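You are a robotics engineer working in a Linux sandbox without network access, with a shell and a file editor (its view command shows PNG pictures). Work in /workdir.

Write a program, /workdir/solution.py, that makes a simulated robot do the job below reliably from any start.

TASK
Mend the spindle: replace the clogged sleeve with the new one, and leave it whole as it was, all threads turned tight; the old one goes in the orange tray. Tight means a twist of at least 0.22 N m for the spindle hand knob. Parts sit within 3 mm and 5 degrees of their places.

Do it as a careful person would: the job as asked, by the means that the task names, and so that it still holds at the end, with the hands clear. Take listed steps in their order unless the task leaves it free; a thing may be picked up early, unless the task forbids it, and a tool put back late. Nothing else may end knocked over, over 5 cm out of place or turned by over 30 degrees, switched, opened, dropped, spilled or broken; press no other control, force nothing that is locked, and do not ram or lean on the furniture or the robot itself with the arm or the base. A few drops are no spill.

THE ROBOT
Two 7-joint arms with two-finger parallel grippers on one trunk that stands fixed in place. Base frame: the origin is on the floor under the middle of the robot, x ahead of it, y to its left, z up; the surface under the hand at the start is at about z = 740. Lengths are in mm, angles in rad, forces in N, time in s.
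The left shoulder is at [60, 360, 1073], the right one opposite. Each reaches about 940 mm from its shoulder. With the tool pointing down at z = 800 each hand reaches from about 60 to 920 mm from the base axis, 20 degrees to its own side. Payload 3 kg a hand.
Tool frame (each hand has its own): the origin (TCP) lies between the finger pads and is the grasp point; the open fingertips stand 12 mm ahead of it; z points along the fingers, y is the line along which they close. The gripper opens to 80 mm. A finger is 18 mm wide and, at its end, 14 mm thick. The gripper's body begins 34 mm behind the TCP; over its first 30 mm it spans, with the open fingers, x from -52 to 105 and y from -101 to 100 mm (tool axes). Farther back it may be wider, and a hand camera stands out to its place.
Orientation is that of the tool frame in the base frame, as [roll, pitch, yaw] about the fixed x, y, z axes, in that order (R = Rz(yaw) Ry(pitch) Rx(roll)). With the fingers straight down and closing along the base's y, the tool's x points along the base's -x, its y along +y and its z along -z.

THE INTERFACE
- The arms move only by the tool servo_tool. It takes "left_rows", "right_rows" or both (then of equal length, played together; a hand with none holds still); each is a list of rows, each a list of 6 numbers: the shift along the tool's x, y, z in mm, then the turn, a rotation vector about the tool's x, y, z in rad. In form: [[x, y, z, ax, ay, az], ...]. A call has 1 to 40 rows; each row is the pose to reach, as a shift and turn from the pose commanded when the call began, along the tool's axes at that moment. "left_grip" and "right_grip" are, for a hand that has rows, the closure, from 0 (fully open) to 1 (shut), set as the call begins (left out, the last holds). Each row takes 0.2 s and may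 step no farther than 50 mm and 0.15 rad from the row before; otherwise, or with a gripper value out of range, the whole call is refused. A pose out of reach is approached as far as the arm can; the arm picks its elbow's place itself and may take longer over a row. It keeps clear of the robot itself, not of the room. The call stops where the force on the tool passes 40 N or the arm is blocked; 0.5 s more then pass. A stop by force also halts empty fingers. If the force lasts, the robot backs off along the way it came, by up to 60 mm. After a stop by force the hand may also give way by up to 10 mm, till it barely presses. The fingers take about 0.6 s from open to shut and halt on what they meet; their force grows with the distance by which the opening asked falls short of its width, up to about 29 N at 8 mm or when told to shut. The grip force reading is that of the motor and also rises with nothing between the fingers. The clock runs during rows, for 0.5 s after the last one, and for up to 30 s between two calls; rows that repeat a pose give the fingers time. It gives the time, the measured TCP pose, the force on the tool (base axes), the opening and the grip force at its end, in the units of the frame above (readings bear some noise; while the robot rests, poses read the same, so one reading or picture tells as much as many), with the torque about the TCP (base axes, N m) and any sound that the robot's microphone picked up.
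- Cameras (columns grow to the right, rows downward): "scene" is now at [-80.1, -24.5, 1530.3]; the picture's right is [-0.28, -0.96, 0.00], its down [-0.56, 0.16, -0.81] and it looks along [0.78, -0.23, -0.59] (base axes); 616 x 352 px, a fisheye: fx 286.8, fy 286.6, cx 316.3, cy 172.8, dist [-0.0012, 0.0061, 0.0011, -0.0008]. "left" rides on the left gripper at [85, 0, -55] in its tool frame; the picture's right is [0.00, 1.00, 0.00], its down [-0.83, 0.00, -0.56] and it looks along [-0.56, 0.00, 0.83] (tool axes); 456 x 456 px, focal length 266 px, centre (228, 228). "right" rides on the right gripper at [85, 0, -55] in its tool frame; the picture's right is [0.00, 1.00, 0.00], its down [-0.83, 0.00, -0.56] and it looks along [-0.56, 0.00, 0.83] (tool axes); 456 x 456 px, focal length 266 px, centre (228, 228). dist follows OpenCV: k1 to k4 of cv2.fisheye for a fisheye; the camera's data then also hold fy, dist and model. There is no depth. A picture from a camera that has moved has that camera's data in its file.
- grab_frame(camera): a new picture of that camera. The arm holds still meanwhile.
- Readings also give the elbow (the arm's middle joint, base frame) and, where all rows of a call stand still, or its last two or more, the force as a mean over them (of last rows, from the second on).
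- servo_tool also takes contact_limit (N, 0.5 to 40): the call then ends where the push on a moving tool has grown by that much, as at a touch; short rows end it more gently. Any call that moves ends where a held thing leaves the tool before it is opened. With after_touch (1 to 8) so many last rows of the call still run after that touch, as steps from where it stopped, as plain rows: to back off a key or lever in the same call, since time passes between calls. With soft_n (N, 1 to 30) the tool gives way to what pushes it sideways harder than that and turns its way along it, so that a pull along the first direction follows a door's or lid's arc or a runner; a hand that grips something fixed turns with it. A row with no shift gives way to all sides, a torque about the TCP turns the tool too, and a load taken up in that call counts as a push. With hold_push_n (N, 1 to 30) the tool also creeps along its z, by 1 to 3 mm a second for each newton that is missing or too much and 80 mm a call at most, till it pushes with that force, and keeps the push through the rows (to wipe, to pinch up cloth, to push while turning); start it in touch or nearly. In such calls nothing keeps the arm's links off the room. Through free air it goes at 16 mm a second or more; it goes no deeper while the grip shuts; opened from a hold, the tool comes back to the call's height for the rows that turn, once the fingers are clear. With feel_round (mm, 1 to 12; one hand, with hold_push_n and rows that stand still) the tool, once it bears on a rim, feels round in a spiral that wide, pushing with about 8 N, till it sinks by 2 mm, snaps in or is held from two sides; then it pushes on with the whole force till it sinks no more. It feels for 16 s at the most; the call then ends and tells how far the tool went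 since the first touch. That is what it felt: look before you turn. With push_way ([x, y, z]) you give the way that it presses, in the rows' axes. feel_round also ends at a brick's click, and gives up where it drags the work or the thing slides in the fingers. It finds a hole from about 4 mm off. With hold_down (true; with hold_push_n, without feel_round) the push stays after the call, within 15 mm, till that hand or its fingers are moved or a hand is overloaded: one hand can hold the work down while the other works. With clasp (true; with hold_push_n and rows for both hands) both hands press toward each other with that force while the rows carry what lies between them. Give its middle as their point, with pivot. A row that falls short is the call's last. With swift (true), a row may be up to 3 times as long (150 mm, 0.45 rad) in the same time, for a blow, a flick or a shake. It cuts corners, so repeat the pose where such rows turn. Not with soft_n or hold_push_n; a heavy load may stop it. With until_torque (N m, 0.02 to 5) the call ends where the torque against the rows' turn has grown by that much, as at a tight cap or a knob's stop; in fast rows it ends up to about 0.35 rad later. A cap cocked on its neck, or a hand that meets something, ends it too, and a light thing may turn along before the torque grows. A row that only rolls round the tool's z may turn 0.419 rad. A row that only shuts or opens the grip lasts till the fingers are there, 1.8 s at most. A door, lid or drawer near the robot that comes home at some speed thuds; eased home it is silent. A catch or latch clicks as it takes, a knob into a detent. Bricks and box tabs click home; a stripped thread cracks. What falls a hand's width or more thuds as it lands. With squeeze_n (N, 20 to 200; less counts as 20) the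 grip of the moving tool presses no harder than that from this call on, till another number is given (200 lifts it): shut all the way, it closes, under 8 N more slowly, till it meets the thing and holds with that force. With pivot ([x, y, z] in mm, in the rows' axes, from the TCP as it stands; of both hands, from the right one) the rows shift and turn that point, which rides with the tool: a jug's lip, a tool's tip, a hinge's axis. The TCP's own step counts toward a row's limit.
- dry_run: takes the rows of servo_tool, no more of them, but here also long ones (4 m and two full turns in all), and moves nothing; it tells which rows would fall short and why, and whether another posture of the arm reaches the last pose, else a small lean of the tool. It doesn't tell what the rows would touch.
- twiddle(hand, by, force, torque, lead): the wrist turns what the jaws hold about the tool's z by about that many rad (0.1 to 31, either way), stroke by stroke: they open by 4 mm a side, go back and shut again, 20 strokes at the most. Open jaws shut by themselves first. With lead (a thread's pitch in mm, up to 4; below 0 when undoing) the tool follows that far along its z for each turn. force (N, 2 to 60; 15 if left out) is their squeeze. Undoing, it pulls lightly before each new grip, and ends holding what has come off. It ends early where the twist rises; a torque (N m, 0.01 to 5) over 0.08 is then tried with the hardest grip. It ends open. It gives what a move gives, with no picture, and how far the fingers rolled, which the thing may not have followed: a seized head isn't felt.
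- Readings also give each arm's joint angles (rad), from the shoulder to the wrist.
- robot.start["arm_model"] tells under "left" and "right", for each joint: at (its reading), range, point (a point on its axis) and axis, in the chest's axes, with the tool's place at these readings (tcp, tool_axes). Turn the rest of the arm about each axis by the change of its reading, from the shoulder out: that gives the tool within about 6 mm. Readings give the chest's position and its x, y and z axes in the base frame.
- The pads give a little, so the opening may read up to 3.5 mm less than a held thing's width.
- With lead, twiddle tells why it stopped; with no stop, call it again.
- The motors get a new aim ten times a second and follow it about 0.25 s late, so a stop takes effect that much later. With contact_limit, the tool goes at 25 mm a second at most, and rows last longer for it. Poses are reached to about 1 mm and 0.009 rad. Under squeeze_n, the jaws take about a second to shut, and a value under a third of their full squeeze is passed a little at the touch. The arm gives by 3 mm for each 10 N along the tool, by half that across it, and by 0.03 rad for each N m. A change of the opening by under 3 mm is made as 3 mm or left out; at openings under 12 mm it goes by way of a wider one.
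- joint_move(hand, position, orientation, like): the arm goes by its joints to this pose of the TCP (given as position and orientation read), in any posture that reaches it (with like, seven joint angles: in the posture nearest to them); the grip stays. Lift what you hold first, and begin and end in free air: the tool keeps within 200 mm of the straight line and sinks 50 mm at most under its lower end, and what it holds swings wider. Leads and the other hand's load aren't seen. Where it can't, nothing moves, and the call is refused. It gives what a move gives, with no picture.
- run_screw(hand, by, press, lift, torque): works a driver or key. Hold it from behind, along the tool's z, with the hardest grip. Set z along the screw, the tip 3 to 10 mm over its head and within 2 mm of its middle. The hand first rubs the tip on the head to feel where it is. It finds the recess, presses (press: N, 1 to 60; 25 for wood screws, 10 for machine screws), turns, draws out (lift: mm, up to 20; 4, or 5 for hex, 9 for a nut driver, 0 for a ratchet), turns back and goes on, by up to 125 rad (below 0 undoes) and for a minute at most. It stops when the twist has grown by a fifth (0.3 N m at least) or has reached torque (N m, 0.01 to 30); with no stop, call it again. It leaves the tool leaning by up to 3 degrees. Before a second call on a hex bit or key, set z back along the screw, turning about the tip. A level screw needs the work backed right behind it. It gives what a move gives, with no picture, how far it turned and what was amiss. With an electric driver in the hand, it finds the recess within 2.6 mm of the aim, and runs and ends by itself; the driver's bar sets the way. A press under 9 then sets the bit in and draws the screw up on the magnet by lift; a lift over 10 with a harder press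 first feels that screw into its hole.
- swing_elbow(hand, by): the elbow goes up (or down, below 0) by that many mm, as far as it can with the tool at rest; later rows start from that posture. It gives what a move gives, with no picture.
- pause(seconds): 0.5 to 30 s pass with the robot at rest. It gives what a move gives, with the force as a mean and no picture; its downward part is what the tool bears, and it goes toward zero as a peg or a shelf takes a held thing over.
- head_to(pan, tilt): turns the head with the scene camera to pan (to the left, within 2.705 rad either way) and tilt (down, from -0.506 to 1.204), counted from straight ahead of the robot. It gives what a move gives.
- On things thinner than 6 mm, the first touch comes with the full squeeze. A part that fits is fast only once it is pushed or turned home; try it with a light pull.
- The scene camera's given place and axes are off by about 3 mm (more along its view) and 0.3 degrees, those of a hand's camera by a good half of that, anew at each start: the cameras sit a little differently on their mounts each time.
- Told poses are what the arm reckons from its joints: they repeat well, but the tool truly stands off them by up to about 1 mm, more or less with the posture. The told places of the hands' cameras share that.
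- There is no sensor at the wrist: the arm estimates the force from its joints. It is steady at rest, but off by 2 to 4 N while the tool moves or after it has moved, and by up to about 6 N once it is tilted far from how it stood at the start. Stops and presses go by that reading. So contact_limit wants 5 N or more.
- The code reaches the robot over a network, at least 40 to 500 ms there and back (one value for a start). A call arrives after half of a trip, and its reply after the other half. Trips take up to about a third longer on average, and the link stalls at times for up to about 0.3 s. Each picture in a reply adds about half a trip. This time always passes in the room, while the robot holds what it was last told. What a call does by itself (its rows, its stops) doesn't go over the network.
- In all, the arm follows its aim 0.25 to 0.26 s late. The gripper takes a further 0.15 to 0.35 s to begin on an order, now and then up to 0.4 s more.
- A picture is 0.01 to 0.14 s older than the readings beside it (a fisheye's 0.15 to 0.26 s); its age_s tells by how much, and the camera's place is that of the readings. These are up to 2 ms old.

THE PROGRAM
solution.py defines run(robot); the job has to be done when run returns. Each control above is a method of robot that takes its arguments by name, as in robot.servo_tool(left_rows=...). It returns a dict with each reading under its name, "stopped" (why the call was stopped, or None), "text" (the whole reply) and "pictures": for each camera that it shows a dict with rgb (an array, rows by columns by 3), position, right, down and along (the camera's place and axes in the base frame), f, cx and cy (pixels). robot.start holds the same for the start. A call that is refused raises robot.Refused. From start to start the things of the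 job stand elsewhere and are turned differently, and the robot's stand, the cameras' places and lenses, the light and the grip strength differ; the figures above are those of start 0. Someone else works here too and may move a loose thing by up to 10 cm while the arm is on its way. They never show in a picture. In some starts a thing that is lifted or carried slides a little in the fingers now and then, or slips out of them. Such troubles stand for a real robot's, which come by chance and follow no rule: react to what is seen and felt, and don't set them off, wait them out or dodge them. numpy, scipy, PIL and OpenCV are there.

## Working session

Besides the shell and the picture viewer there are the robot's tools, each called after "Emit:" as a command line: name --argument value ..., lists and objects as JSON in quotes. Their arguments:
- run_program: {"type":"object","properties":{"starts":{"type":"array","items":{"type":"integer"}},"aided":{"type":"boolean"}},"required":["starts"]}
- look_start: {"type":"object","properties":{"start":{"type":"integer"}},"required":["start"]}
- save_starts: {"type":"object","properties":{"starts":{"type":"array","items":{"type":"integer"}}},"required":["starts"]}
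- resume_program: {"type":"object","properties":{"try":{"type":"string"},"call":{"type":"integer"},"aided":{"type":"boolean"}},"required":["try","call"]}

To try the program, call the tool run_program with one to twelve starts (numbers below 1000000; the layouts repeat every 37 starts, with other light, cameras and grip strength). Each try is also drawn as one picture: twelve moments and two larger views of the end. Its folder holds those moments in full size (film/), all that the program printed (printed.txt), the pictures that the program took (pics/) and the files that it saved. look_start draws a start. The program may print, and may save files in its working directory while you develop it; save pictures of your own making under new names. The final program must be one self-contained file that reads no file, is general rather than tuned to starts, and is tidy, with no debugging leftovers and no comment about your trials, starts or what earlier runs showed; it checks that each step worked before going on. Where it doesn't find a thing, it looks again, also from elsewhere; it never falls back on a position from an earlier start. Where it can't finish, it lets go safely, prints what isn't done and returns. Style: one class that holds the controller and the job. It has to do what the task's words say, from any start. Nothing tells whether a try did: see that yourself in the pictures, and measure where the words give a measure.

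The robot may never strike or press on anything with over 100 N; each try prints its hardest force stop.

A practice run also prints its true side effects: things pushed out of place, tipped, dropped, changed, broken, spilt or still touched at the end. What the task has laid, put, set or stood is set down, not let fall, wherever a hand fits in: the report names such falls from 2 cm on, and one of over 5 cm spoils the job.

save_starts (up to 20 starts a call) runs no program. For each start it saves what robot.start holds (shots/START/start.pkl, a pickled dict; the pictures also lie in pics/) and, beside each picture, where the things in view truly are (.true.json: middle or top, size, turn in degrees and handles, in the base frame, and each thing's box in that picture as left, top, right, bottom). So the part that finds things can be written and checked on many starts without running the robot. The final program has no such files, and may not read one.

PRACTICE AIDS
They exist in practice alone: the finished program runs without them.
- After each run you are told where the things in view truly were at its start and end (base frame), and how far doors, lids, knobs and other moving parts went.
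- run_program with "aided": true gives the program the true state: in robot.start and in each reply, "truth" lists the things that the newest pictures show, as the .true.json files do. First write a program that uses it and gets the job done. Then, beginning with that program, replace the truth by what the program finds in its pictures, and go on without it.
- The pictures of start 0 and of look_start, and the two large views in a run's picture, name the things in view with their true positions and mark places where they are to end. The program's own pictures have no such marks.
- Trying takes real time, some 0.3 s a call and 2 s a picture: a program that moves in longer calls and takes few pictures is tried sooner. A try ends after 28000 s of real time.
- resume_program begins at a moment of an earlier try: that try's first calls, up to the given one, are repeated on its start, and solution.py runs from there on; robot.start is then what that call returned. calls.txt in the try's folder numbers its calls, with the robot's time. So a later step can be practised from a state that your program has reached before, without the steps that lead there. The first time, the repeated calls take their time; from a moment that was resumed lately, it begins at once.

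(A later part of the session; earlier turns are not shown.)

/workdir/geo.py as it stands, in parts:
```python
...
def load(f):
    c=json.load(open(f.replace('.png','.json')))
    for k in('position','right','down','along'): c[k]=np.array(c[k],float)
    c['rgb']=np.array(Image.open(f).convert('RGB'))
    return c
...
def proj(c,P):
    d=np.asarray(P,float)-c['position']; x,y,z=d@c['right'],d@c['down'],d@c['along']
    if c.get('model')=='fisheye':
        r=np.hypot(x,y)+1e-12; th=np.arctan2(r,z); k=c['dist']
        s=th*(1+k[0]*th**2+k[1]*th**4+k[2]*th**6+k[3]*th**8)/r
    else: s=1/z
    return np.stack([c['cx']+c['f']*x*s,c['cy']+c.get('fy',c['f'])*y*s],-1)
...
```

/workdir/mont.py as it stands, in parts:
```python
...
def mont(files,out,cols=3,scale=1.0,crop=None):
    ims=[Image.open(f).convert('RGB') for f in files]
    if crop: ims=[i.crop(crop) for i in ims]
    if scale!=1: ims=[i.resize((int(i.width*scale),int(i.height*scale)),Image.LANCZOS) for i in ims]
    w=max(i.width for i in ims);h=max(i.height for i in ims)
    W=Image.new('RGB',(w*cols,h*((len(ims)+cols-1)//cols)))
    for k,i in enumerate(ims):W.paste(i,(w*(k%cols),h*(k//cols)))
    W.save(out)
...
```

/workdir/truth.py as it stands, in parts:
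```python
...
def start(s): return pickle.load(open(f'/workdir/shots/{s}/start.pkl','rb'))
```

```bash
cd /workdir && ls && cat lib_explore.py && cat geo.py mont.py truth.py && ls runs
```

```text
all.txt
arm.py
geo.py
lib_explore.py
mont.py
pics
runs
shots
solution.py
start0
truth.py
import numpy as np, pickle
from scipy.spatial.transform import Rotation as Rot
DOWN=np.array([[-1.,0,0],[0,1,0],[0,0,-1]])
CAMP=np.array([85.,0,-55]); 
CAMR=np.array([[0,1,0],[-0.8275,0,-0.5615],[-0.5615,0,0.8275]]).T
def Rz(a): return Rot.from_rotvec([0,0,a]).as_matrix()
def Ry(a): return Rot.from_rotvec([0,a,0]).as_matrix()
SG={'left':-1,'right':1}
class X:
    def __init__(s,robot):
        s.r=robot; s.st=robot.start; s.n=0
    def pose(s,h):
        return np.array(s.st[h+'_position'],float),Rot.from_euler('xyz',s.st[h+'_orientation']).as_matrix()
    def midyaw(s,h,p):
        return np.arctan2(p[1]+360*SG[h],p[0]-60)+0.785*SG[h]
    def split(s,h,p,R):
        z=R[:,2]; ax=np.cross([0,0,-1.],z); n=np.linalg.norm(ax)
        tilt=ax/n*np.arctan2(n,-z[2]) if n>1e-9 else np.zeros(3)
        M=Rot.from_rotvec(-tilt).as_matrix()@R@DOWN.T
        y=np.arctan2(M[1,0],M[0,0]); m=s.midyaw(h,p)
        return tilt,m+(y-m+np.pi)%(2*np.pi)-np.pi
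    def yaw(s,h): return s.split(h,*s.pose(h))[1]
    def show(s,h,tag):
        st=s.st
        t,y=s.split(h,*s.pose(h))
        print(tag,h[0],st[h+'_position'],'tilt',np.round(t[:2],3),'yaw %.3f'%y,(st['stopped'] or '')[:90],'F',st[h+'_force'],'T',st[h+'_ft_torque'],'w',st[h+'_grip_width'],st[h+'_finger_force'],'t',st['t'])
        known=('t:','left_','right_','chest','head pan','left joints','right joints','stops so far','stopped in')
        for l in st['text'].split('\n'):
            if not l.startswith(known): print('     >>',l[:400])
    def call(s,name,**k):
        s.st=getattr(s.r,name)(**k); 
        if 'hand' in k: s.show(k['hand'],name+str(k))
        return s.st
    def rows(s,h,rows,grip=None,tag='rows',**k):
        a={h+'_rows':[[float(v) for v in r] for r in rows]}
        if grip is not None:a[h+'_grip']=grip
        s.call('servo_tool',**a,**k)
        s.show(h,tag+(' g%.2f'%grip if grip is not None else ''))
        return s.st
    def move(s,h,p=None,R=None,step=40,rstep=0.14,grip=None,hold=1,**k):
        p0,R0=s.pose(h)
        if R is None:R=R0
        if p is None:p=p0
        p=np.array(p,float)
        t0,y0=s.split(h,p0,R0); t1,y1=s.split(h,p,R)
        n=max(1,int(np.ceil(max(np.linalg.norm(p-p0)/step,np.hypot(np.linalg.norm(t1-t0),y1-y0)/rstep))))
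        n=min(n,40-hold)
        rows=[]
        for i in range(1,n+1):
            f=i/n; Ri=Rot.from_rotvec(t0+(t1-t0)*f).as_matrix()@Rz(y0+(y1-y0)*f)@DOWN
            rows.append(list(R0.T@(p-p0)*f)+list(Rot.from_matrix(R0.T@Ri).as_rotvec()))
        rows+=[rows[-1]]*hold
        return s.rows(h,rows,grip,'move '+str(np.round(p,1)),**k)
    def roll(s,h,ang,dz=0,step=0.41,grip=None,**k):
        # ang about +z (base), dz upward
        n=max(1,int(np.ceil(abs(ang)/step)))
        return s.rows(h,[[0,0,-dz*i/n,0,0,-ang*i/n] for i in range(1,n+1)],grip,'roll %.2f'%ang,**k)
    def grip(s,h,g,**k):
        s.rows(h,[[0]*6],g,'grip',**k)
    def pic(s,c):
        r=s.r.grab_frame(camera=c); s.last=r; return r['pictures'][c]
    def truth(s,c,names=None):
        s.pic(c)
        T={t['name']:t for t in s.last.get('truth',[])}
        for n,t in T.items():
            if names and any(k in n for k in names): print('      truth',n,t.get('centre'),t.get('yaw'),t.get('tilt'),t.get('foot_top_z'))
        return T
    def lookpose(s,target,dist,yaw,pitchdown):
        R=Rz(yaw)@Ry(pitchdown-np.arctan2(0.8275,0.5615))@DOWN
        al=R@CAMR[:,2]
        c=np.array(target)-al*dist
        return c-R@CAMP,R
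import numpy as np, json, cv2
from PIL import Image
def load(f):
    c=json.load(open(f.replace('.png','.json')))
    for k in('position','right','down','along'): c[k]=np.array(c[k],float)
    c['rgb']=np.array(Image.open(f).convert('RGB'))
    return c
def ray(c,u,v):
    x=(np.asarray(u,float)-c['cx'])/c['f']; y=(np.asarray(v,float)-c['cy'])/c.get('fy',c['f'])
    if c.get('model')=='fisheye':
        r=np.hypot(x,y)+1e-12; th=r.copy(); k=c['dist']
        for _ in range(5): th=r/(1+k[0]*th**2+k[1]*th**4+k[2]*th**6+k[3]*th**8)
        x,y,z=x/r*np.sin(th),y/r*np.sin(th),np.cos(th)
    else: z=np.ones_like(x)
    d=x[...,None]*c['right']+y[...,None]*c['down']+z[...,None]*c['along']
    return d/np.linalg.norm(d,axis=-1,keepdims=True)
def onz(c,u,v,z):
    d=ray(c,u,v); return c['position']+d*((z-c['position'][2])/d[...,2])[...,None]
def proj(c,P):
    d=np.asarray(P,float)-c['position']; x,y,z=d@c['right'],d@c['down'],d@c['along']
    if c.get('model')=='fisheye':
        r=np.hypot(x,y)+1e-12; th=np.arctan2(r,z); k=c['dist']
        s=th*(1+k[0]*th**2+k[1]*th**4+k[2]*th**6+k[3]*th**8)/r
    else: s=1/z
    return np.stack([c['cx']+c['f']*x*s,c['cy']+c.get('fy',c['f'])*y*s],-1)
def tri(rs):
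    A=np.zeros((3,3));b=np.zeros(3)
    for o,d in rs:
        M=np.eye(3)-np.outer(d,d);A+=M;b+=M@o
    return np.linalg.solve(A,b)
import sys
from PIL import Image
def mont(files,out,cols=3,scale=1.0,crop=None):
    ims=[Image.open(f).convert('RGB') for f in files]
    if crop: ims=[i.crop(crop) for i in ims]
    if scale!=1: ims=[i.resize((int(i.width*scale),int(i.height*scale)),Image.LANCZOS) for i in ims]
    w=max(i.width for i in ims);h=max(i.height for i in ims)
    W=Image.new('RGB',(w*cols,h*((len(ims)+cols-1)//cols)))
    for k,i in enumerate(ims):W.paste(i,(w*(k%cols),h*(k//cols)))
    W.save(out)
if __name__=='__main__':
    mont(sys.argv[4:],sys.argv[1],int(sys.argv[2]),float(sys.argv[3]))
import json,glob,pickle
def truth(s):
    d={}
    for f in sorted(glob.glob(f'/workdir/shots/{s}/pics/*.true.json')):
        for t in json.load(open(f))['things']:
            d.setdefault(t['name'],t)
    return d
def start(s): return pickle.load(open(f'/workdir/shots/{s}/start.pkl','rb'))
002_start1
004_start4
005_start2
006_start2
007_start2
008_start2
009_start2
010_start2
011_start2
012_start2
013_start2
014_start1
014_start10
014_start13
014_start26
014_start27
014_start28
```

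```bash
cd /workdir && cat solution.py | sed -n '/^def run/,$p' && cat arm.py && cat shots/0/pics/000_scene.true.json | head -c 3000
```

```text
def run(robot):
    x=X(robot)
    T={t['name']:t for t in robot.start['truth']}
    log=[]
    def shot(c,tag):
        p=x.pic(c); tr={t['name']:t for t in x.last['truth']}
        for n,t in tr.items():
            if n in T and 'centre' in t and np.linalg.norm(np.array(t['centre'])-T[n]['centre'])>2: print('MOVED',n,T[n]['centre'],t['centre'],t.get('tilt'))
        T.update(tr)
        log.append(dict(tag=tag,cam=c,pic=p,truth=dict(T),pose=x.pose(c) if c!='scene' else None))
    def both(P,Y):
        rows={}
        ns=[]
        for h in P:
            p0,R0=x.pose(h); ns.append(max(np.linalg.norm(P[h]-p0)/45,abs(Y[h]-x.yaw(h))/0.14))
        n=int(np.ceil(max(ns)))
        for h in P:
            p0,R0=x.pose(h); y0=x.yaw(h)
            rows[h+'_rows']=[[float(v) for v in list(R0.T@(P[h]-p0)*i/n)+[0,0,-(Y[h]-y0)*i/n]] for i in range(1,n+1)]
        x.call('servo_tool',**rows)
        for h in P: x.show(h,'both')
    H=('left','right')
    both({h:np.array([560,-280*SG[h],1120.]) for h in H},{h:0 for h in H})
    for h in H: shot(h,'A')
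    both({h:np.array([680,-280*SG[h],1120.]) for h in H},{h:np.pi*SG[h] for h in H})
    for h in H: shot(h,'B')
    both({h:np.array([400,-540*SG[h],1120.]) for h in H},{h:0 for h in H})
    x.call('head_to',pan=0,tilt=0.85); shot('scene','S')
    c=np.array(T['sanding spindle stand']['centre'])
    h='left' if c[1]>0 else 'right'
    try:
        x.rows(h,[[-20,0,0,0,0,0.4],[-40,0,0,0,0,0.8]],tag='mixed')
    except Exception as e: print('refused',e)
    x.move(h,[c[0]-30,c[1],1080],DOWN)
    p0,R0=x.pose(h)
    r=robot.dry_run(**{h+'_rows':[list(R0.T@(np.array([c[0],c[1],z])-p0))+[0,0,0] for z in (1000,930,870,828)]}); print(r['text']); print(r.keys())
    m=x.midyaw(h,c)
    x.move(h,[c[0],c[1],935],Rz(m-0.785*SG[h])@DOWN); print(x.st[h+'_joint angles'],x.st[h+'_elbow']); shot(h,'stand')
    for y in (m-2.4,m-0.8,m+0.8,m+2.4):
        x.roll(h,y-x.yaw(h)); shot(h,'stand')
    x.move(h,[c[0],c[1],892]); shot(h,'stand'); print(x.st[h+'_joint angles'],x.st[h+'_elbow'])
    x.roll(h,-3.14); shot(h,'stand')
    for k in range(3): x.move(h,[c[0],c[1],871])
    shot(h,'stand'); print(x.st[h+'_joint angles'],x.st[h+'_elbow'])
    x.move(h,[c[0],c[1],930]); x.move(h,[c[0]-30,c[1],1080],DOWN); x.move(h,[400,-540*SG[h],1120.],DOWN)
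    for n,tag in (('new sleeve','new'),('orange tray','tray')):
        c=np.array(T[n]['centre']); h='left' if c[1]>0 else 'right'
        x.move(h,[c[0],c[1],1080],DOWN); shot(h,tag)
        x.move(h,[c[0],c[1],900],DOWN); shot(h,tag)
        if tag=='new':
            x.roll(h,1.57*SG[h]); shot(h,tag)
        x.move(h,[c[0],c[1],1080]); x.move(h,[400,-540*SG[h],1120.],DOWN)
    pickle.dump(log,open('log.pkl','wb'))
import numpy as np
from scipy.spatial.transform import Rotation as Rot
from truth import *
DOWN=np.array([[-1.,0,0],[0,1,0],[0,0,-1]])
def Rz(a): return Rot.from_rotvec([0,0,a]).as_matrix()
def chain(h,p,R):
    S=np.array([60,360 if h=='left' else -360,1073.])
    z=R[:,2]; j7=p-z*207
    # wrist centre 88 mm off the tool axis toward the shoulder
    u=S-j7; u-=z*(u@z); u/=np.linalg.norm(u); W=j7+88*u
    d=np.linalg.norm(W-S); a=np.hypot(316,82.5); b=np.hypot(384,82.5)
    if d>a+b: return None,a+b-d
    e=(W-S)/d; n=np.array([0,0,1.])-e*e[2]; n/=np.linalg.norm(n)
    x=(a*a-b*b+d*d)/(2*d); E=S+e*x+n*np.sqrt(a*a-x*x)
    f=(E-W)/b; g=n-f*(n@f); g/=np.linalg.norm(g)
    ax=f*384/b+g*82.5/b
    side=np.cross(e,n)
    pts=[]
    for t in np.linspace(0,1,12):
        pts.append((W+ax*(170+214*t),60))
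        for sg in(-1,1): pts.append((W+ax*200*t+sg*side*75,50))
    pts.append((W,55)); pts.append((E,65))
    for t in np.linspace(-60,120,6): pts.append((j7+z*t,50))
    return pts,a+b-d
def leaf(t):
    a=np.radians(t['yaw']); ex=np.array([np.cos(a),np.sin(a),0]); ey=np.array([-np.sin(a),np.cos(a),0]); o=np.array(t['centre'][:2]+[0.])
    return np.array([o+ex*u+ey*(-96+152*v)+[0,0,740+265*v] for u in np.linspace(-210,210,43) for v in np.linspace(0,1,31)])
def clear(h,p,R,L,hand=True):
    pts,slack=chain(h,np.array(p,float),R)
    if pts is None: return None,None,slack
    arm=min(np.linalg.norm(L-q,axis=1).min()-r for q,r in pts)
    loc=(L-p)@R
    rad=np.hypot(loc[:,0],loc[:,1]); dz=np.maximum(0,np.maximum(loc[:,2]+34,-120-loc[:,2]))
    hd=np.where(rad>110,np.hypot(rad-110,dz),np.where(dz>0,dz,rad-110)).min()
    return arm,hd,slack
if __name__=='__main__':
  for s in range(37):
    d=truth(s)
    L=leaf(d['spindle leaflet']) if 'spindle leaflet' in d else np.array([[5000.,0,0]])
    out='%2d'%s
    for n,z in(('sanding spindle stand',805),('sanding spindle stand',920),('new sleeve',790),('orange tray',790)):
        if n not in d: continue
        out+=' | '+n[:3]
        for h in('left','right'):
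            a,hd,sl=clear(h,d[n]['centre'][:2]+[z],DOWN,L)
            out+=' %s'%h[0].upper()+('(   ----   %4.0f)'%sl if a is None else '(%4.0f %4.0f  %4.0f)'%(min(a,999),min(hd,999),sl))
    print(out)
{"time_s": 0.0, "things": [{"name": "sanding spindle stand", "centre": [764.0, 162.0, 800.0], "size": [144.0, 144.0, 120.0], "yaw": 68.0, "tilt": 0, "foot_top_z": [740.0, 860.0], "box": [192, 206, 229, 237]}, {"name": "new sleeve", "centre": [631.0, -197.0, 773.0], "size": [51.0, 51.0, 55.0], "yaw": 127.0, "tilt": 14, "foot_top_z": [739.0, 806.0], "box": [298, 214, 315, 234]}, {"name": "top flange", "centre": [764.0, 162.0, 827.0], "size": [54.0, 54.0, 15.0], "yaw": 68.0, "tilt": 0, "foot_top_z": [819.0, 834.0], "box": [200, 202, 213, 212]}, {"name": "brass spacing collar", "centre": [764.0, 162.0, 842.0], "size": [22.0, 22.0, 15.0], "yaw": 68.0, "tilt": 0, "foot_top_z": [834.0, 849.0]}, {"name": "spindle hand knob", "centre": [764.0, 162.0, 863.0], "size": [37.0, 43.0, 27.0], "yaw": 68.0, "tilt": 0, "foot_top_z": [849.0, 876.0], "box": [197, 192, 210, 203]}, {"name": "clogged sleeve", "centre": [764.0, 162.0, 791.0], "size": [51.0, 51.0, 55.0], "yaw": 68.0, "tilt": 0, "foot_top_z": [764.0, 819.0], "box": [201, 208, 216, 223]}, {"name": "scrap tray", "top": [762.0, 412.0, 744.0], "size": [124.0, 144.0], "yaw": 118.0}, {"name": "spindle leaflet", "centre": [429.0, 5.0, 873.0], "size": [420.0, 193.0, 265.0], "yaw": 78.0, "tilt": 0, "foot_top_z": [740.0, 1005.0], "box": [165, 237, 334, 319]}, {"name": "orange tray", "centre": [762.0, 412.0, 757.0], "size": [130.0, 150.0, 35.0], "yaw": 118.0, "tilt": 0, "foot_top_z": [740.0, 775.0], "box": [132, 208, 175, 252]}, {"name": "blue cloth", "centre": [377.0, 558.0, 759.0], "corners": [[457.0, 592.0, 760.0], [275.0, 602.0, 741.0],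 [287.0, 457.0, 741.0], [461.0, 507.0, 753.0]], "top_z": 804.0, "own_corners": [[423.0, 511.0, 741.0], [466.0, 582.0, 759.0], [284.0, 601.0, 741.0], [287.0, 457.0, 741.0]], "lies_open": 0.27, "box": [67, 279, 141, 360]}]}
```

```bash
cd /workdir && cat > v14.py <<'E'
import pickle,sys,numpy as np
from PIL import Image
def sheet(ims,cols,out,scale=1):
    w=max(i.shape[1] for i in ims);h=max(i.shape[0] for i in ims)
    W=np.zeros((h*((len(ims)+cols-1)//cols),w*cols,3),np.uint8)
    for k,i in enumerate(ims): W[h*(k//cols):h*(k//cols)+i.shape[0],w*(k%cols):w*(k%cols)+i.shape[1]]=i
    I=Image.fromarray(W)
    if scale!=1: I=I.resize((int(I.width*scale),int(I.height*scale)),Image.LANCZOS)
    I.save(out)
if __name__=='__main__':
  for s in (1,28,26,10,13,27):
    L=pickle.load(open(f'runs/014_start{s}/log.pkl','rb'))
    print(s,[(l['tag'],l['cam'][0]) for l in L])
    sheet([l['pic']['rgb'] for l in L if l['tag'] in 'AB'],4,f'pics/ab{s}.png')
    sheet([l['pic']['rgb'] for l in L if l['tag'] in ('stand','new','tray')],5,f'pics/st{s}.png',0.85)
  sheet([[l['pic']['rgb'] for l in pickle.load(open(f'runs/014_start{s}/log.pkl','rb')) if l['tag']=='S'][0] for s in (1,28,26,10,13,27)],3,'pics/S.png')
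  from mont import mont
  mont([f'pics/ab{s}.png' for s in (1,28,26,10)],'pics/ab.png',1,0.9)
E
python v14.py
```

```text
1 [('A', 'l'), ('A', 'r'), ('B', 'l'), ('B', 'r'), ('S', 's'), ('stand', 'r'), ('stand', 'r'), ('stand', 'r'), ('stand', 'r'), ('stand', 'r'), ('stand', 'r'), ('stand', 'r'), ('stand', 'r'), ('new', 'r'), ('new', 'r'), ('new', 'r'), ('tray', 'l'), ('tray', 'l')]
28 [('A', 'l'), ('A', 'r'), ('B', 'l'), ('B', 'r'), ('S', 's'), ('stand', 'l'), ('stand', 'l'), ('stand', 'l'), ('stand', 'l'), ('stand', 'l'), ('stand', 'l'), ('stand', 'l'), ('stand', 'l'), ('new', 'r'), ('new', 'r'), ('new', 'r'), ('tray', 'l'), ('tray', 'l')]
26 [('A', 'l'), ('A', 'r'), ('B', 'l'), ('B', 'r'), ('S', 's'), ('stand', 'l'), ('stand', 'l'), ('stand', 'l'), ('stand', 'l'), ('stand', 'l'), ('stand', 'l'), ('stand', 'l'), ('stand', 'l'), ('new', 'r'), ('new', 'r'), ('new', 'r'), ('tray', 'l'), ('tray', 'l')]
10 [('A', 'l'), ('A', 'r'), ('B', 'l'), ('B', 'r'), ('S', 's'), ('stand', 'r'), ('stand', 'r'), ('stand', 'r'), ('stand', 'r'), ('stand', 'r'), ('stand', 'r'), ('stand', 'r'), ('stand', 'r'), ('new', 'l'), ('new', 'l'), ('new', 'l'), ('tray', 'r'), ('tray', 'r')]
13 [('A', 'l'), ('A', 'r'), ('B', 'l'), ('B', 'r'), ('S', 's'), ('stand', 'r'), ('stand', 'r'), ('stand', 'r'), ('stand', 'r'), ('stand', 'r'), ('stand', 'r'), ('stand', 'r'), ('stand', 'r'), ('new', 'r'), ('new', 'r'), ('new', 'r'), ('tray', 'l'), ('tray', 'l')]
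27 [('A', 'l'), ('A', 'r'), ('B', 'l'), ('B', 'r'), ('S', 's'), ('stand', 'r'), ('stand', 'r'), ('stand', 'r'), ('stand', 'r'), ('stand', 'r'), ('stand', 'r'), ('stand', 'r'), ('stand', 'r'), ('new', 'l'), ('new', 'l'), ('new', 'l'), ('tray', 'r'), ('tray', 'r')]
```

View /workdir/pics/ab.png

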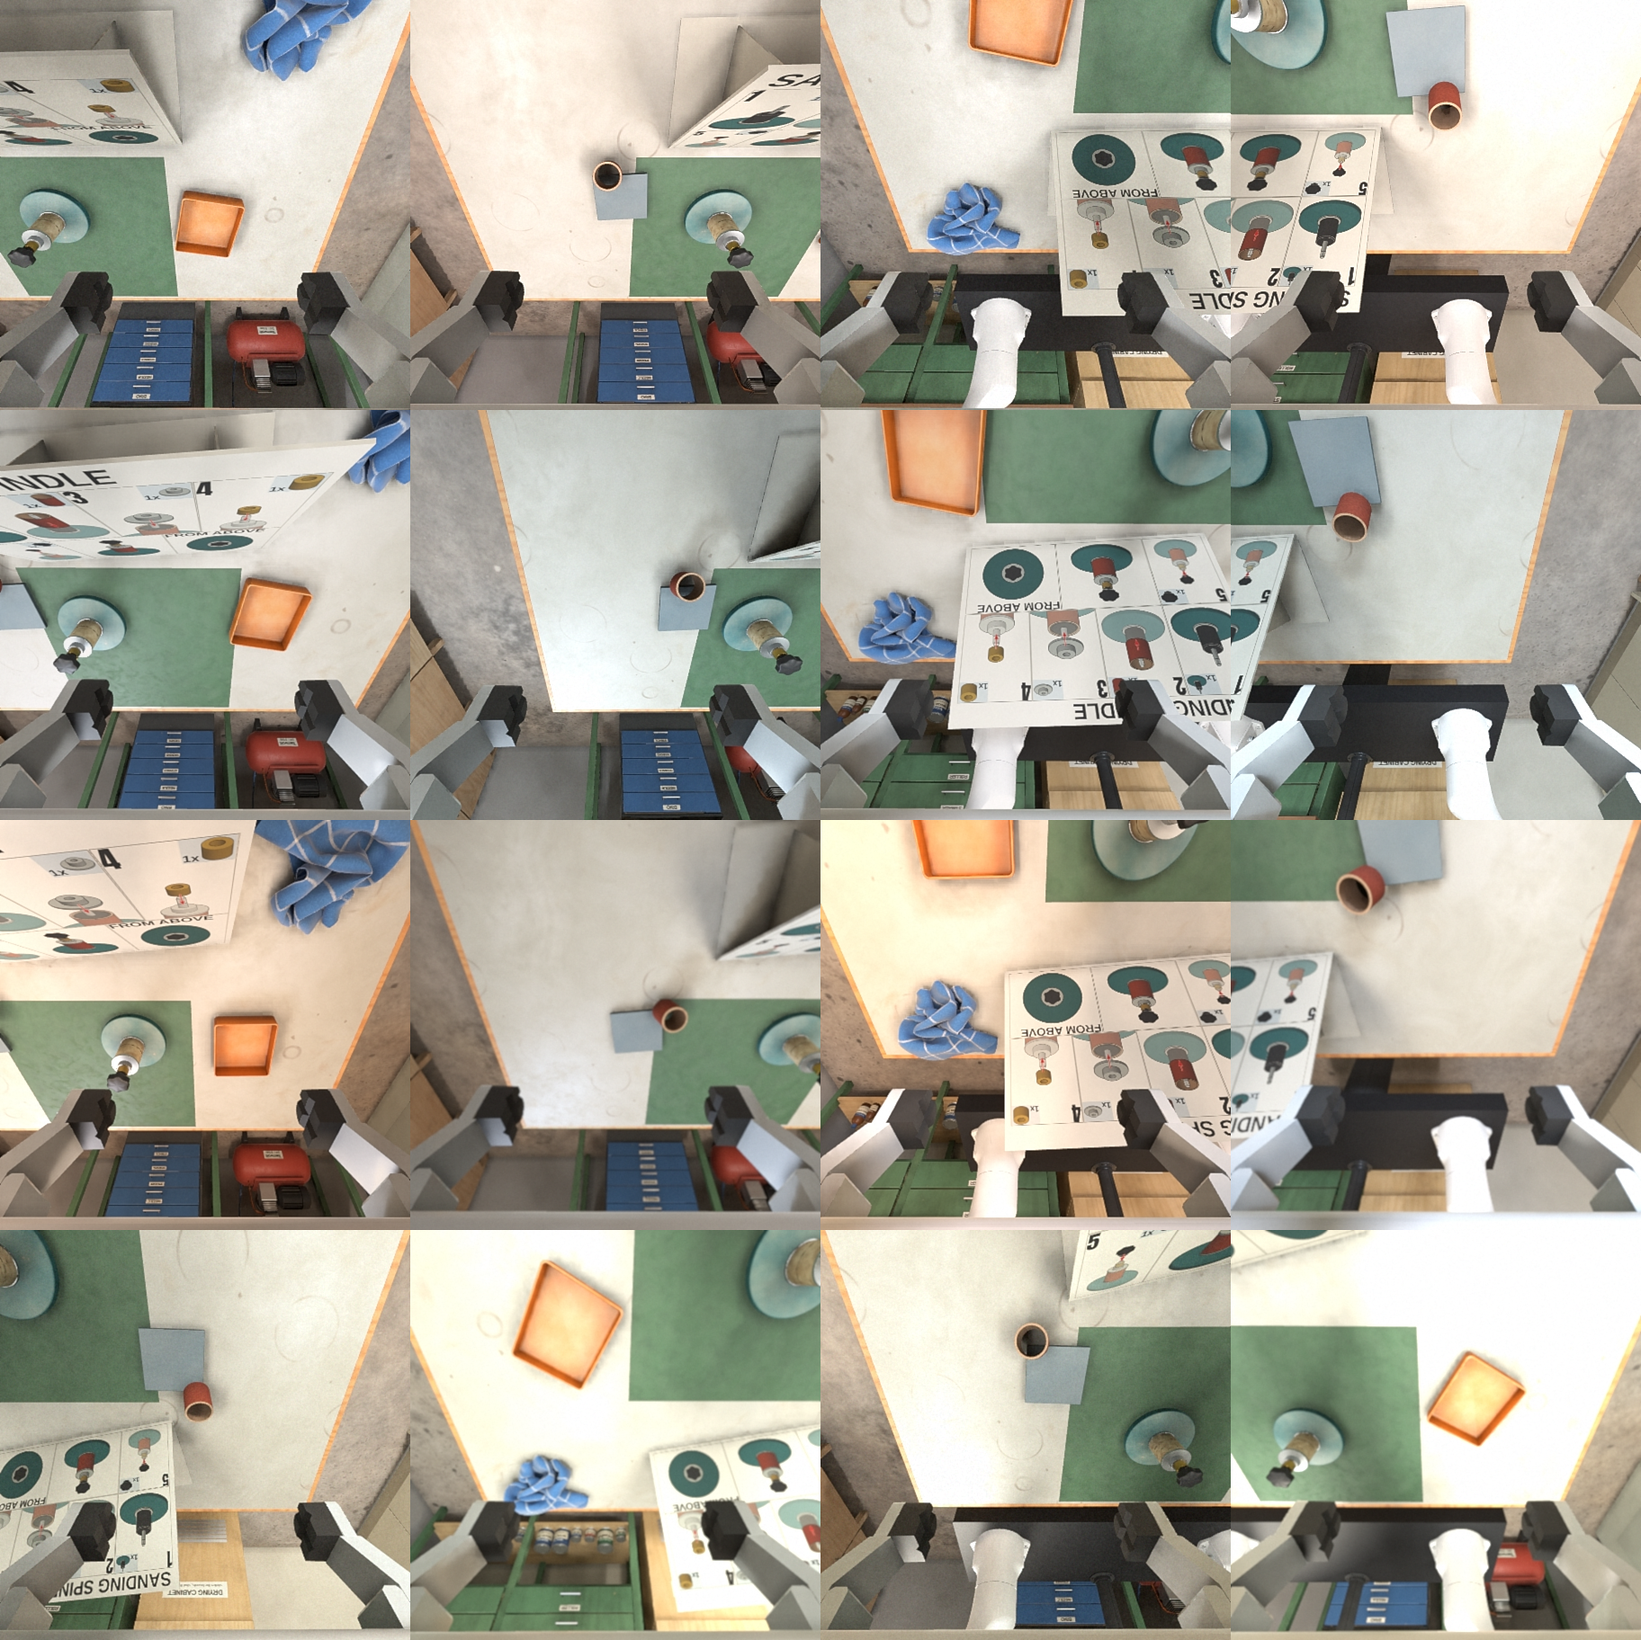

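View /workdir/pics/S.png

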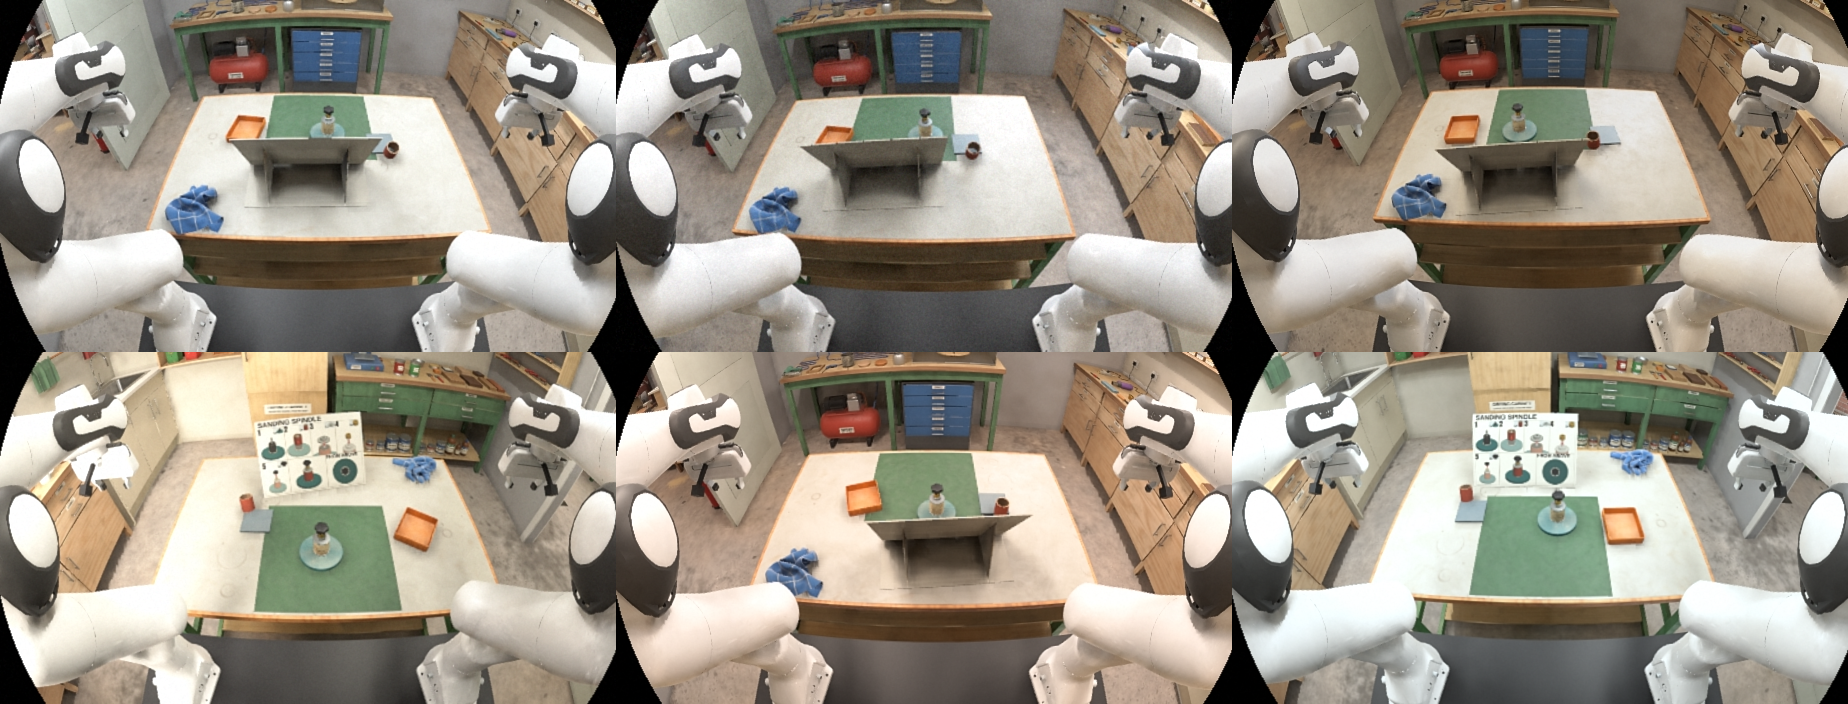

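View /workdir/pics/st10.png

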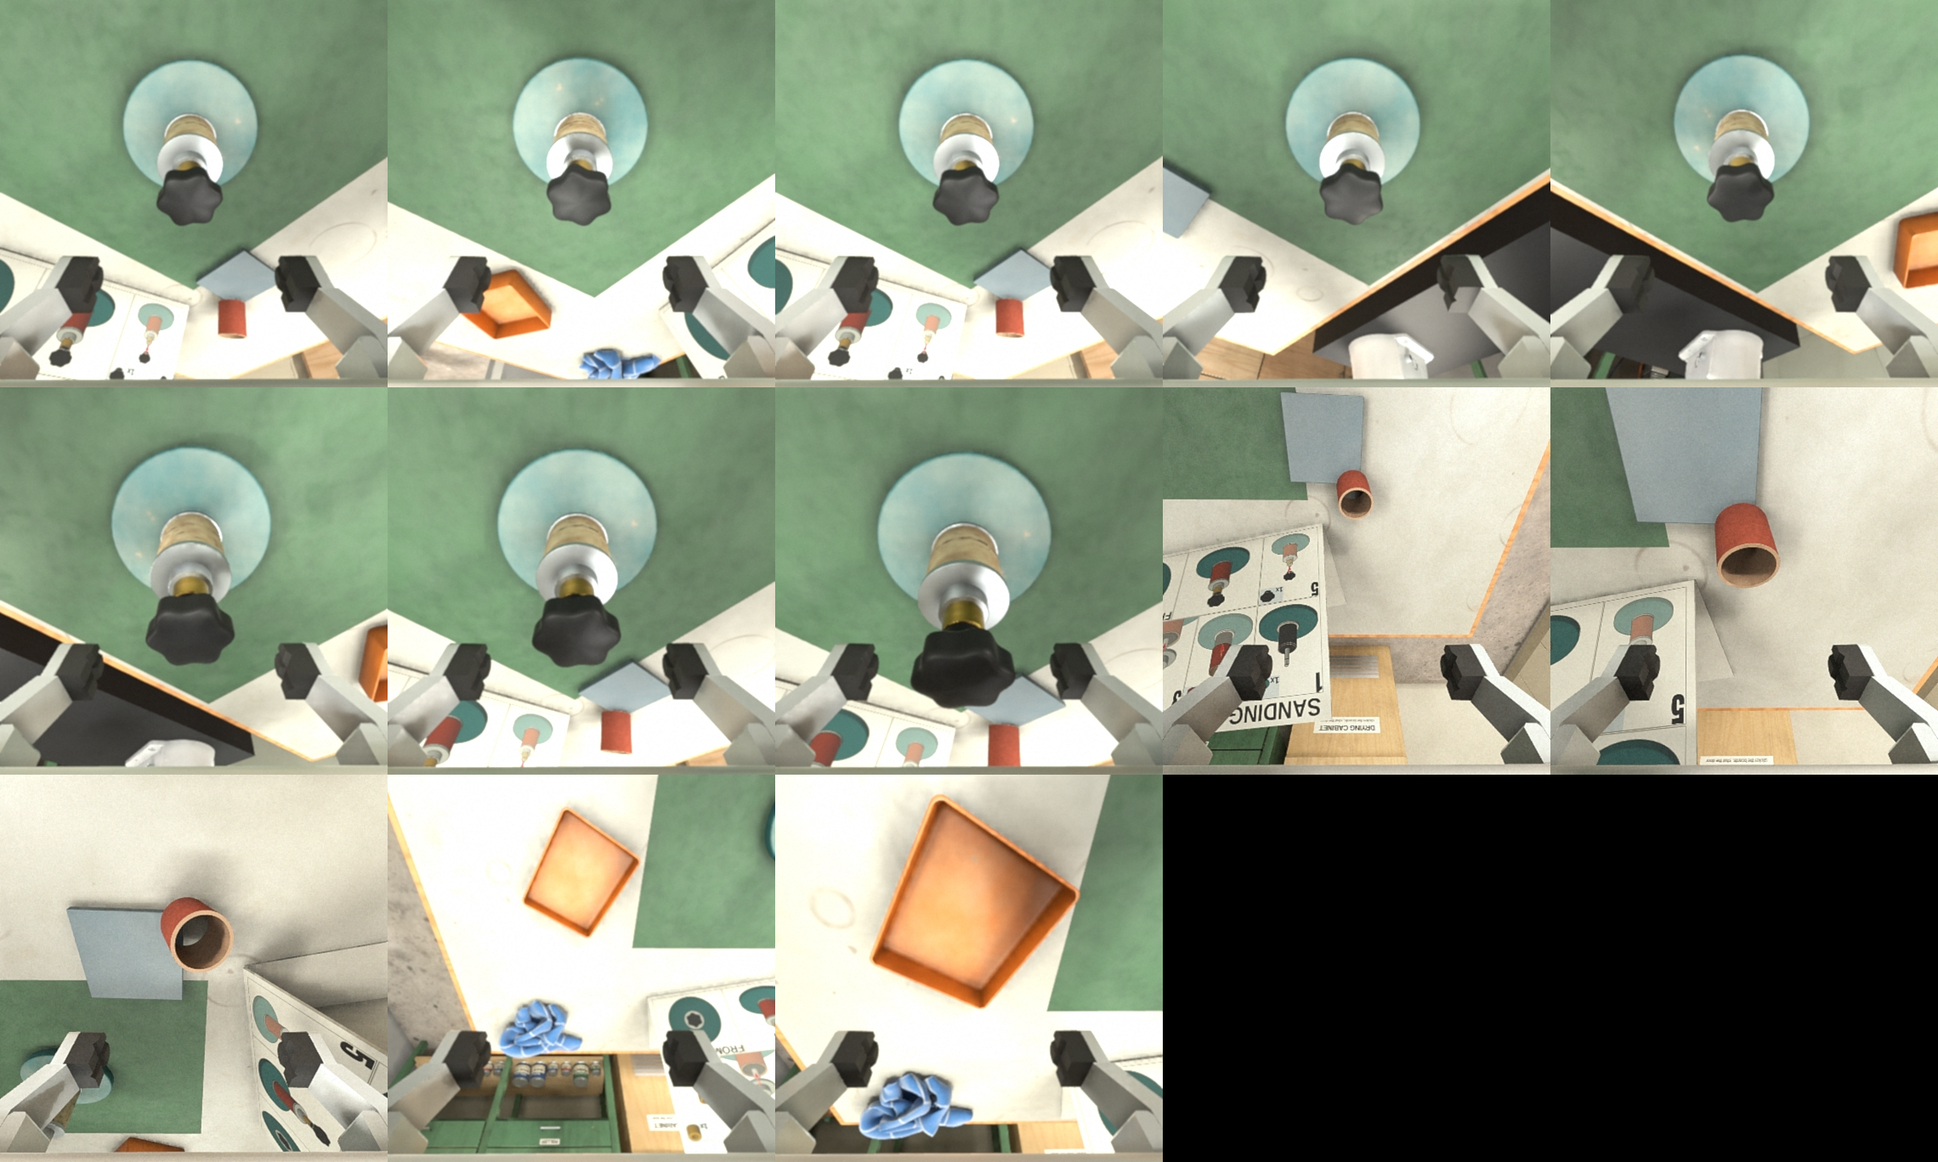

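```bash
cd /workdir && cat > t1.py <<'E'
import numpy as np,pickle,cv2
from truth import *
from geo import *
P={h:np.array([start(s)[h+'_position']+start(s)[h+'_orientation'] for s in range(37)]) for h in('left','right')}
for h in P: print(h,P[h].min(0),P[h].max(0))
print('min y gap',(P['left'][:,1]-P['right'][:,1]).min())
st=start(0); print(st.keys()); print(st['arm_model']['left'])
acc=0;n=0
for s in (1,28,26,10,13,27):
    L=pickle.load(open(f'runs/014_start{s}/log.pkl','rb'))
    t=L[4]['truth']['spindle leaflet']; a=np.radians(t['yaw']); ex=np.array([np.cos(a),np.sin(a),0]); ey=np.array([-np.sin(a),np.cos(a),0]); o=np.array(t['centre'][:2]+[0.])
    U,V=np.meshgrid(np.arange(-230,230,1.),np.arange(325,-20,-1.)/305.5)
    X=o+ex*U[...,None]+ey*(-96+152*V[...,None])+np.array([0,0,1.])*(740+265*V[...,None])
    ims=[]
    for l in L[:5]:
        c=l['pic']; c={k:(np.array(v,float) if k in('position','right','down','along') else v) for k,v in c.items()}
        uv=proj(c,X).astype(np.float32); ims.append(cv2.remap(c['rgb'],uv[...,0],uv[...,1],cv2.INTER_LINEAR))
    if s in(1,26,27): cv2.imwrite(f'pics/lf{s}.png',np.hstack(ims)[...,::-1])
from mont import mont
mont([f'pics/lf{s}.png' for s in(1,26,27)],'pics/lf.png',1,0.85)
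E
python t1.py; grep -h "^\[" runs/014_start{1,28,26,13}/printed.txt
```

```text
left [ 4.0700e+02  1.1040e+02  1.0284e+03 -3.1420e+00 -2.0000e-03 -3.1420e+00] [6.089e+02 4.094e+02 1.137e+03 3.142e+00 2.000e-03 3.142e+00]
right [ 4.0710e+02 -3.3650e+02  1.0287e+03 -3.1420e+00 -2.0000e-03 -3.1420e+00] [ 6.3920e+02 -4.0800e+01  1.1373e+03  3.1420e+00  4.0000e-03  3.1420e+00]
min y gap 371.20000000000005
dict_keys(['stopped', 'text', 't', 'left_position', 'left_orientation', 'left_force', 'left_ft_torque', 'left_grip_width', 'left_finger_force', 'left_joint angles', 'left_elbow', 'right_position', 'right_orientation', 'right_force', 'right_ft_torque', 'right_grip_width', 'right_finger_force', 'right_joint angles', 'right_elbow', 'chest position', 'chest axes', 'head pan, tilt', 'pictures', 'arm_model'])
{'at': [-0.06301, -0.17959, -0.03386, 2.13541, -0.00646, 1.18595, -0.09425], 'range': [[-2.86234, 2.86234], [-1.72788, 1.72788], [-2.86234, 2.86234], [0.10472, 3.03687], [-2.86234, 2.86234], [-0.57596, 3.12414], [-3.64774, 2.07694]], 'point': [[60.0, 360.0, 0.0], [60.0, 360.0, 0.0], [3.7, 356.4, 310.9], [84.4, 364.3, 325.6], [469.6, 401.2, 257.9], [469.6, 401.2, 257.9], [557.1, 409.4, 150.8]], 'axis': [[0.0, 0.0, -1.0], [-0.063, 0.998, 0.0], [0.1783, 0.0112, -0.9839], [-0.0962, 0.9953, -0.0061], [-0.9227, -0.0869, 0.3757], [-0.0938, 0.9956, -0.0001], [0.0002, 0.0001, 1.0]], 'slides': [False, False, False, False, False, False, False], 'tcp': [557.1, 409.4, 50.8], 'tool_axes': [[-1.0, 0.0003, 0.0002], [0.0003, 1.0, -0.0001], [-0.0002, -0.0001, -1.0]]}
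[0.262, 1.143, 0.358, 0.641, -0.333, 1.391, 0.079] [361.0, -249.0, 1133.9]
[0.182, 1.211, 0.557, 0.682, -0.534, 1.342, -3.042] [367.0, -258.8, 1119.1]
[0.279, 1.199, 0.284, 0.693, -0.272, 1.274, 0.031] [364.0, -248.8, 1114.0]
[0.333, 1.197, 0.295, 0.529, -0.274, 1.44, 0.054] [357.0, 231.8, 1115.0]
[0.386, 1.148, 0.093, 0.707, -0.087, 1.286, 1.634] [355.1, 232.0, 1127.9]
[0.26, 1.213, 0.415, 0.695, -0.401, 1.29, -1.419] [363.2, 245.0, 1113.0]
[0.145, 1.023, 0.339, 0.866, -0.298, 1.293, 0.098] [362.9, 287.8, 1170.9]
[0.239, 1.038, 0.133, 0.913, -0.12, 1.196, 1.655] [361.9, 275.0, 1163.0]
[0.042, 1.134, 0.545, 0.899, -0.525, 1.218, -1.349] [373.8, 304.2, 1143.0]
[0.024, 0.623, 0.602, 1.66, -0.407, 0.983, 0.237] [298.0, -307.9, 1290.1]
[-0.288, 0.951, 1.049, 1.635, -0.909, 1.11, -2.684] [349.9, -371.1, 1223.2]
[0.049, 0.716, 0.557, 1.679, -0.463, 0.878, 0.234] [317.9, -304.1, 1264.9]
```

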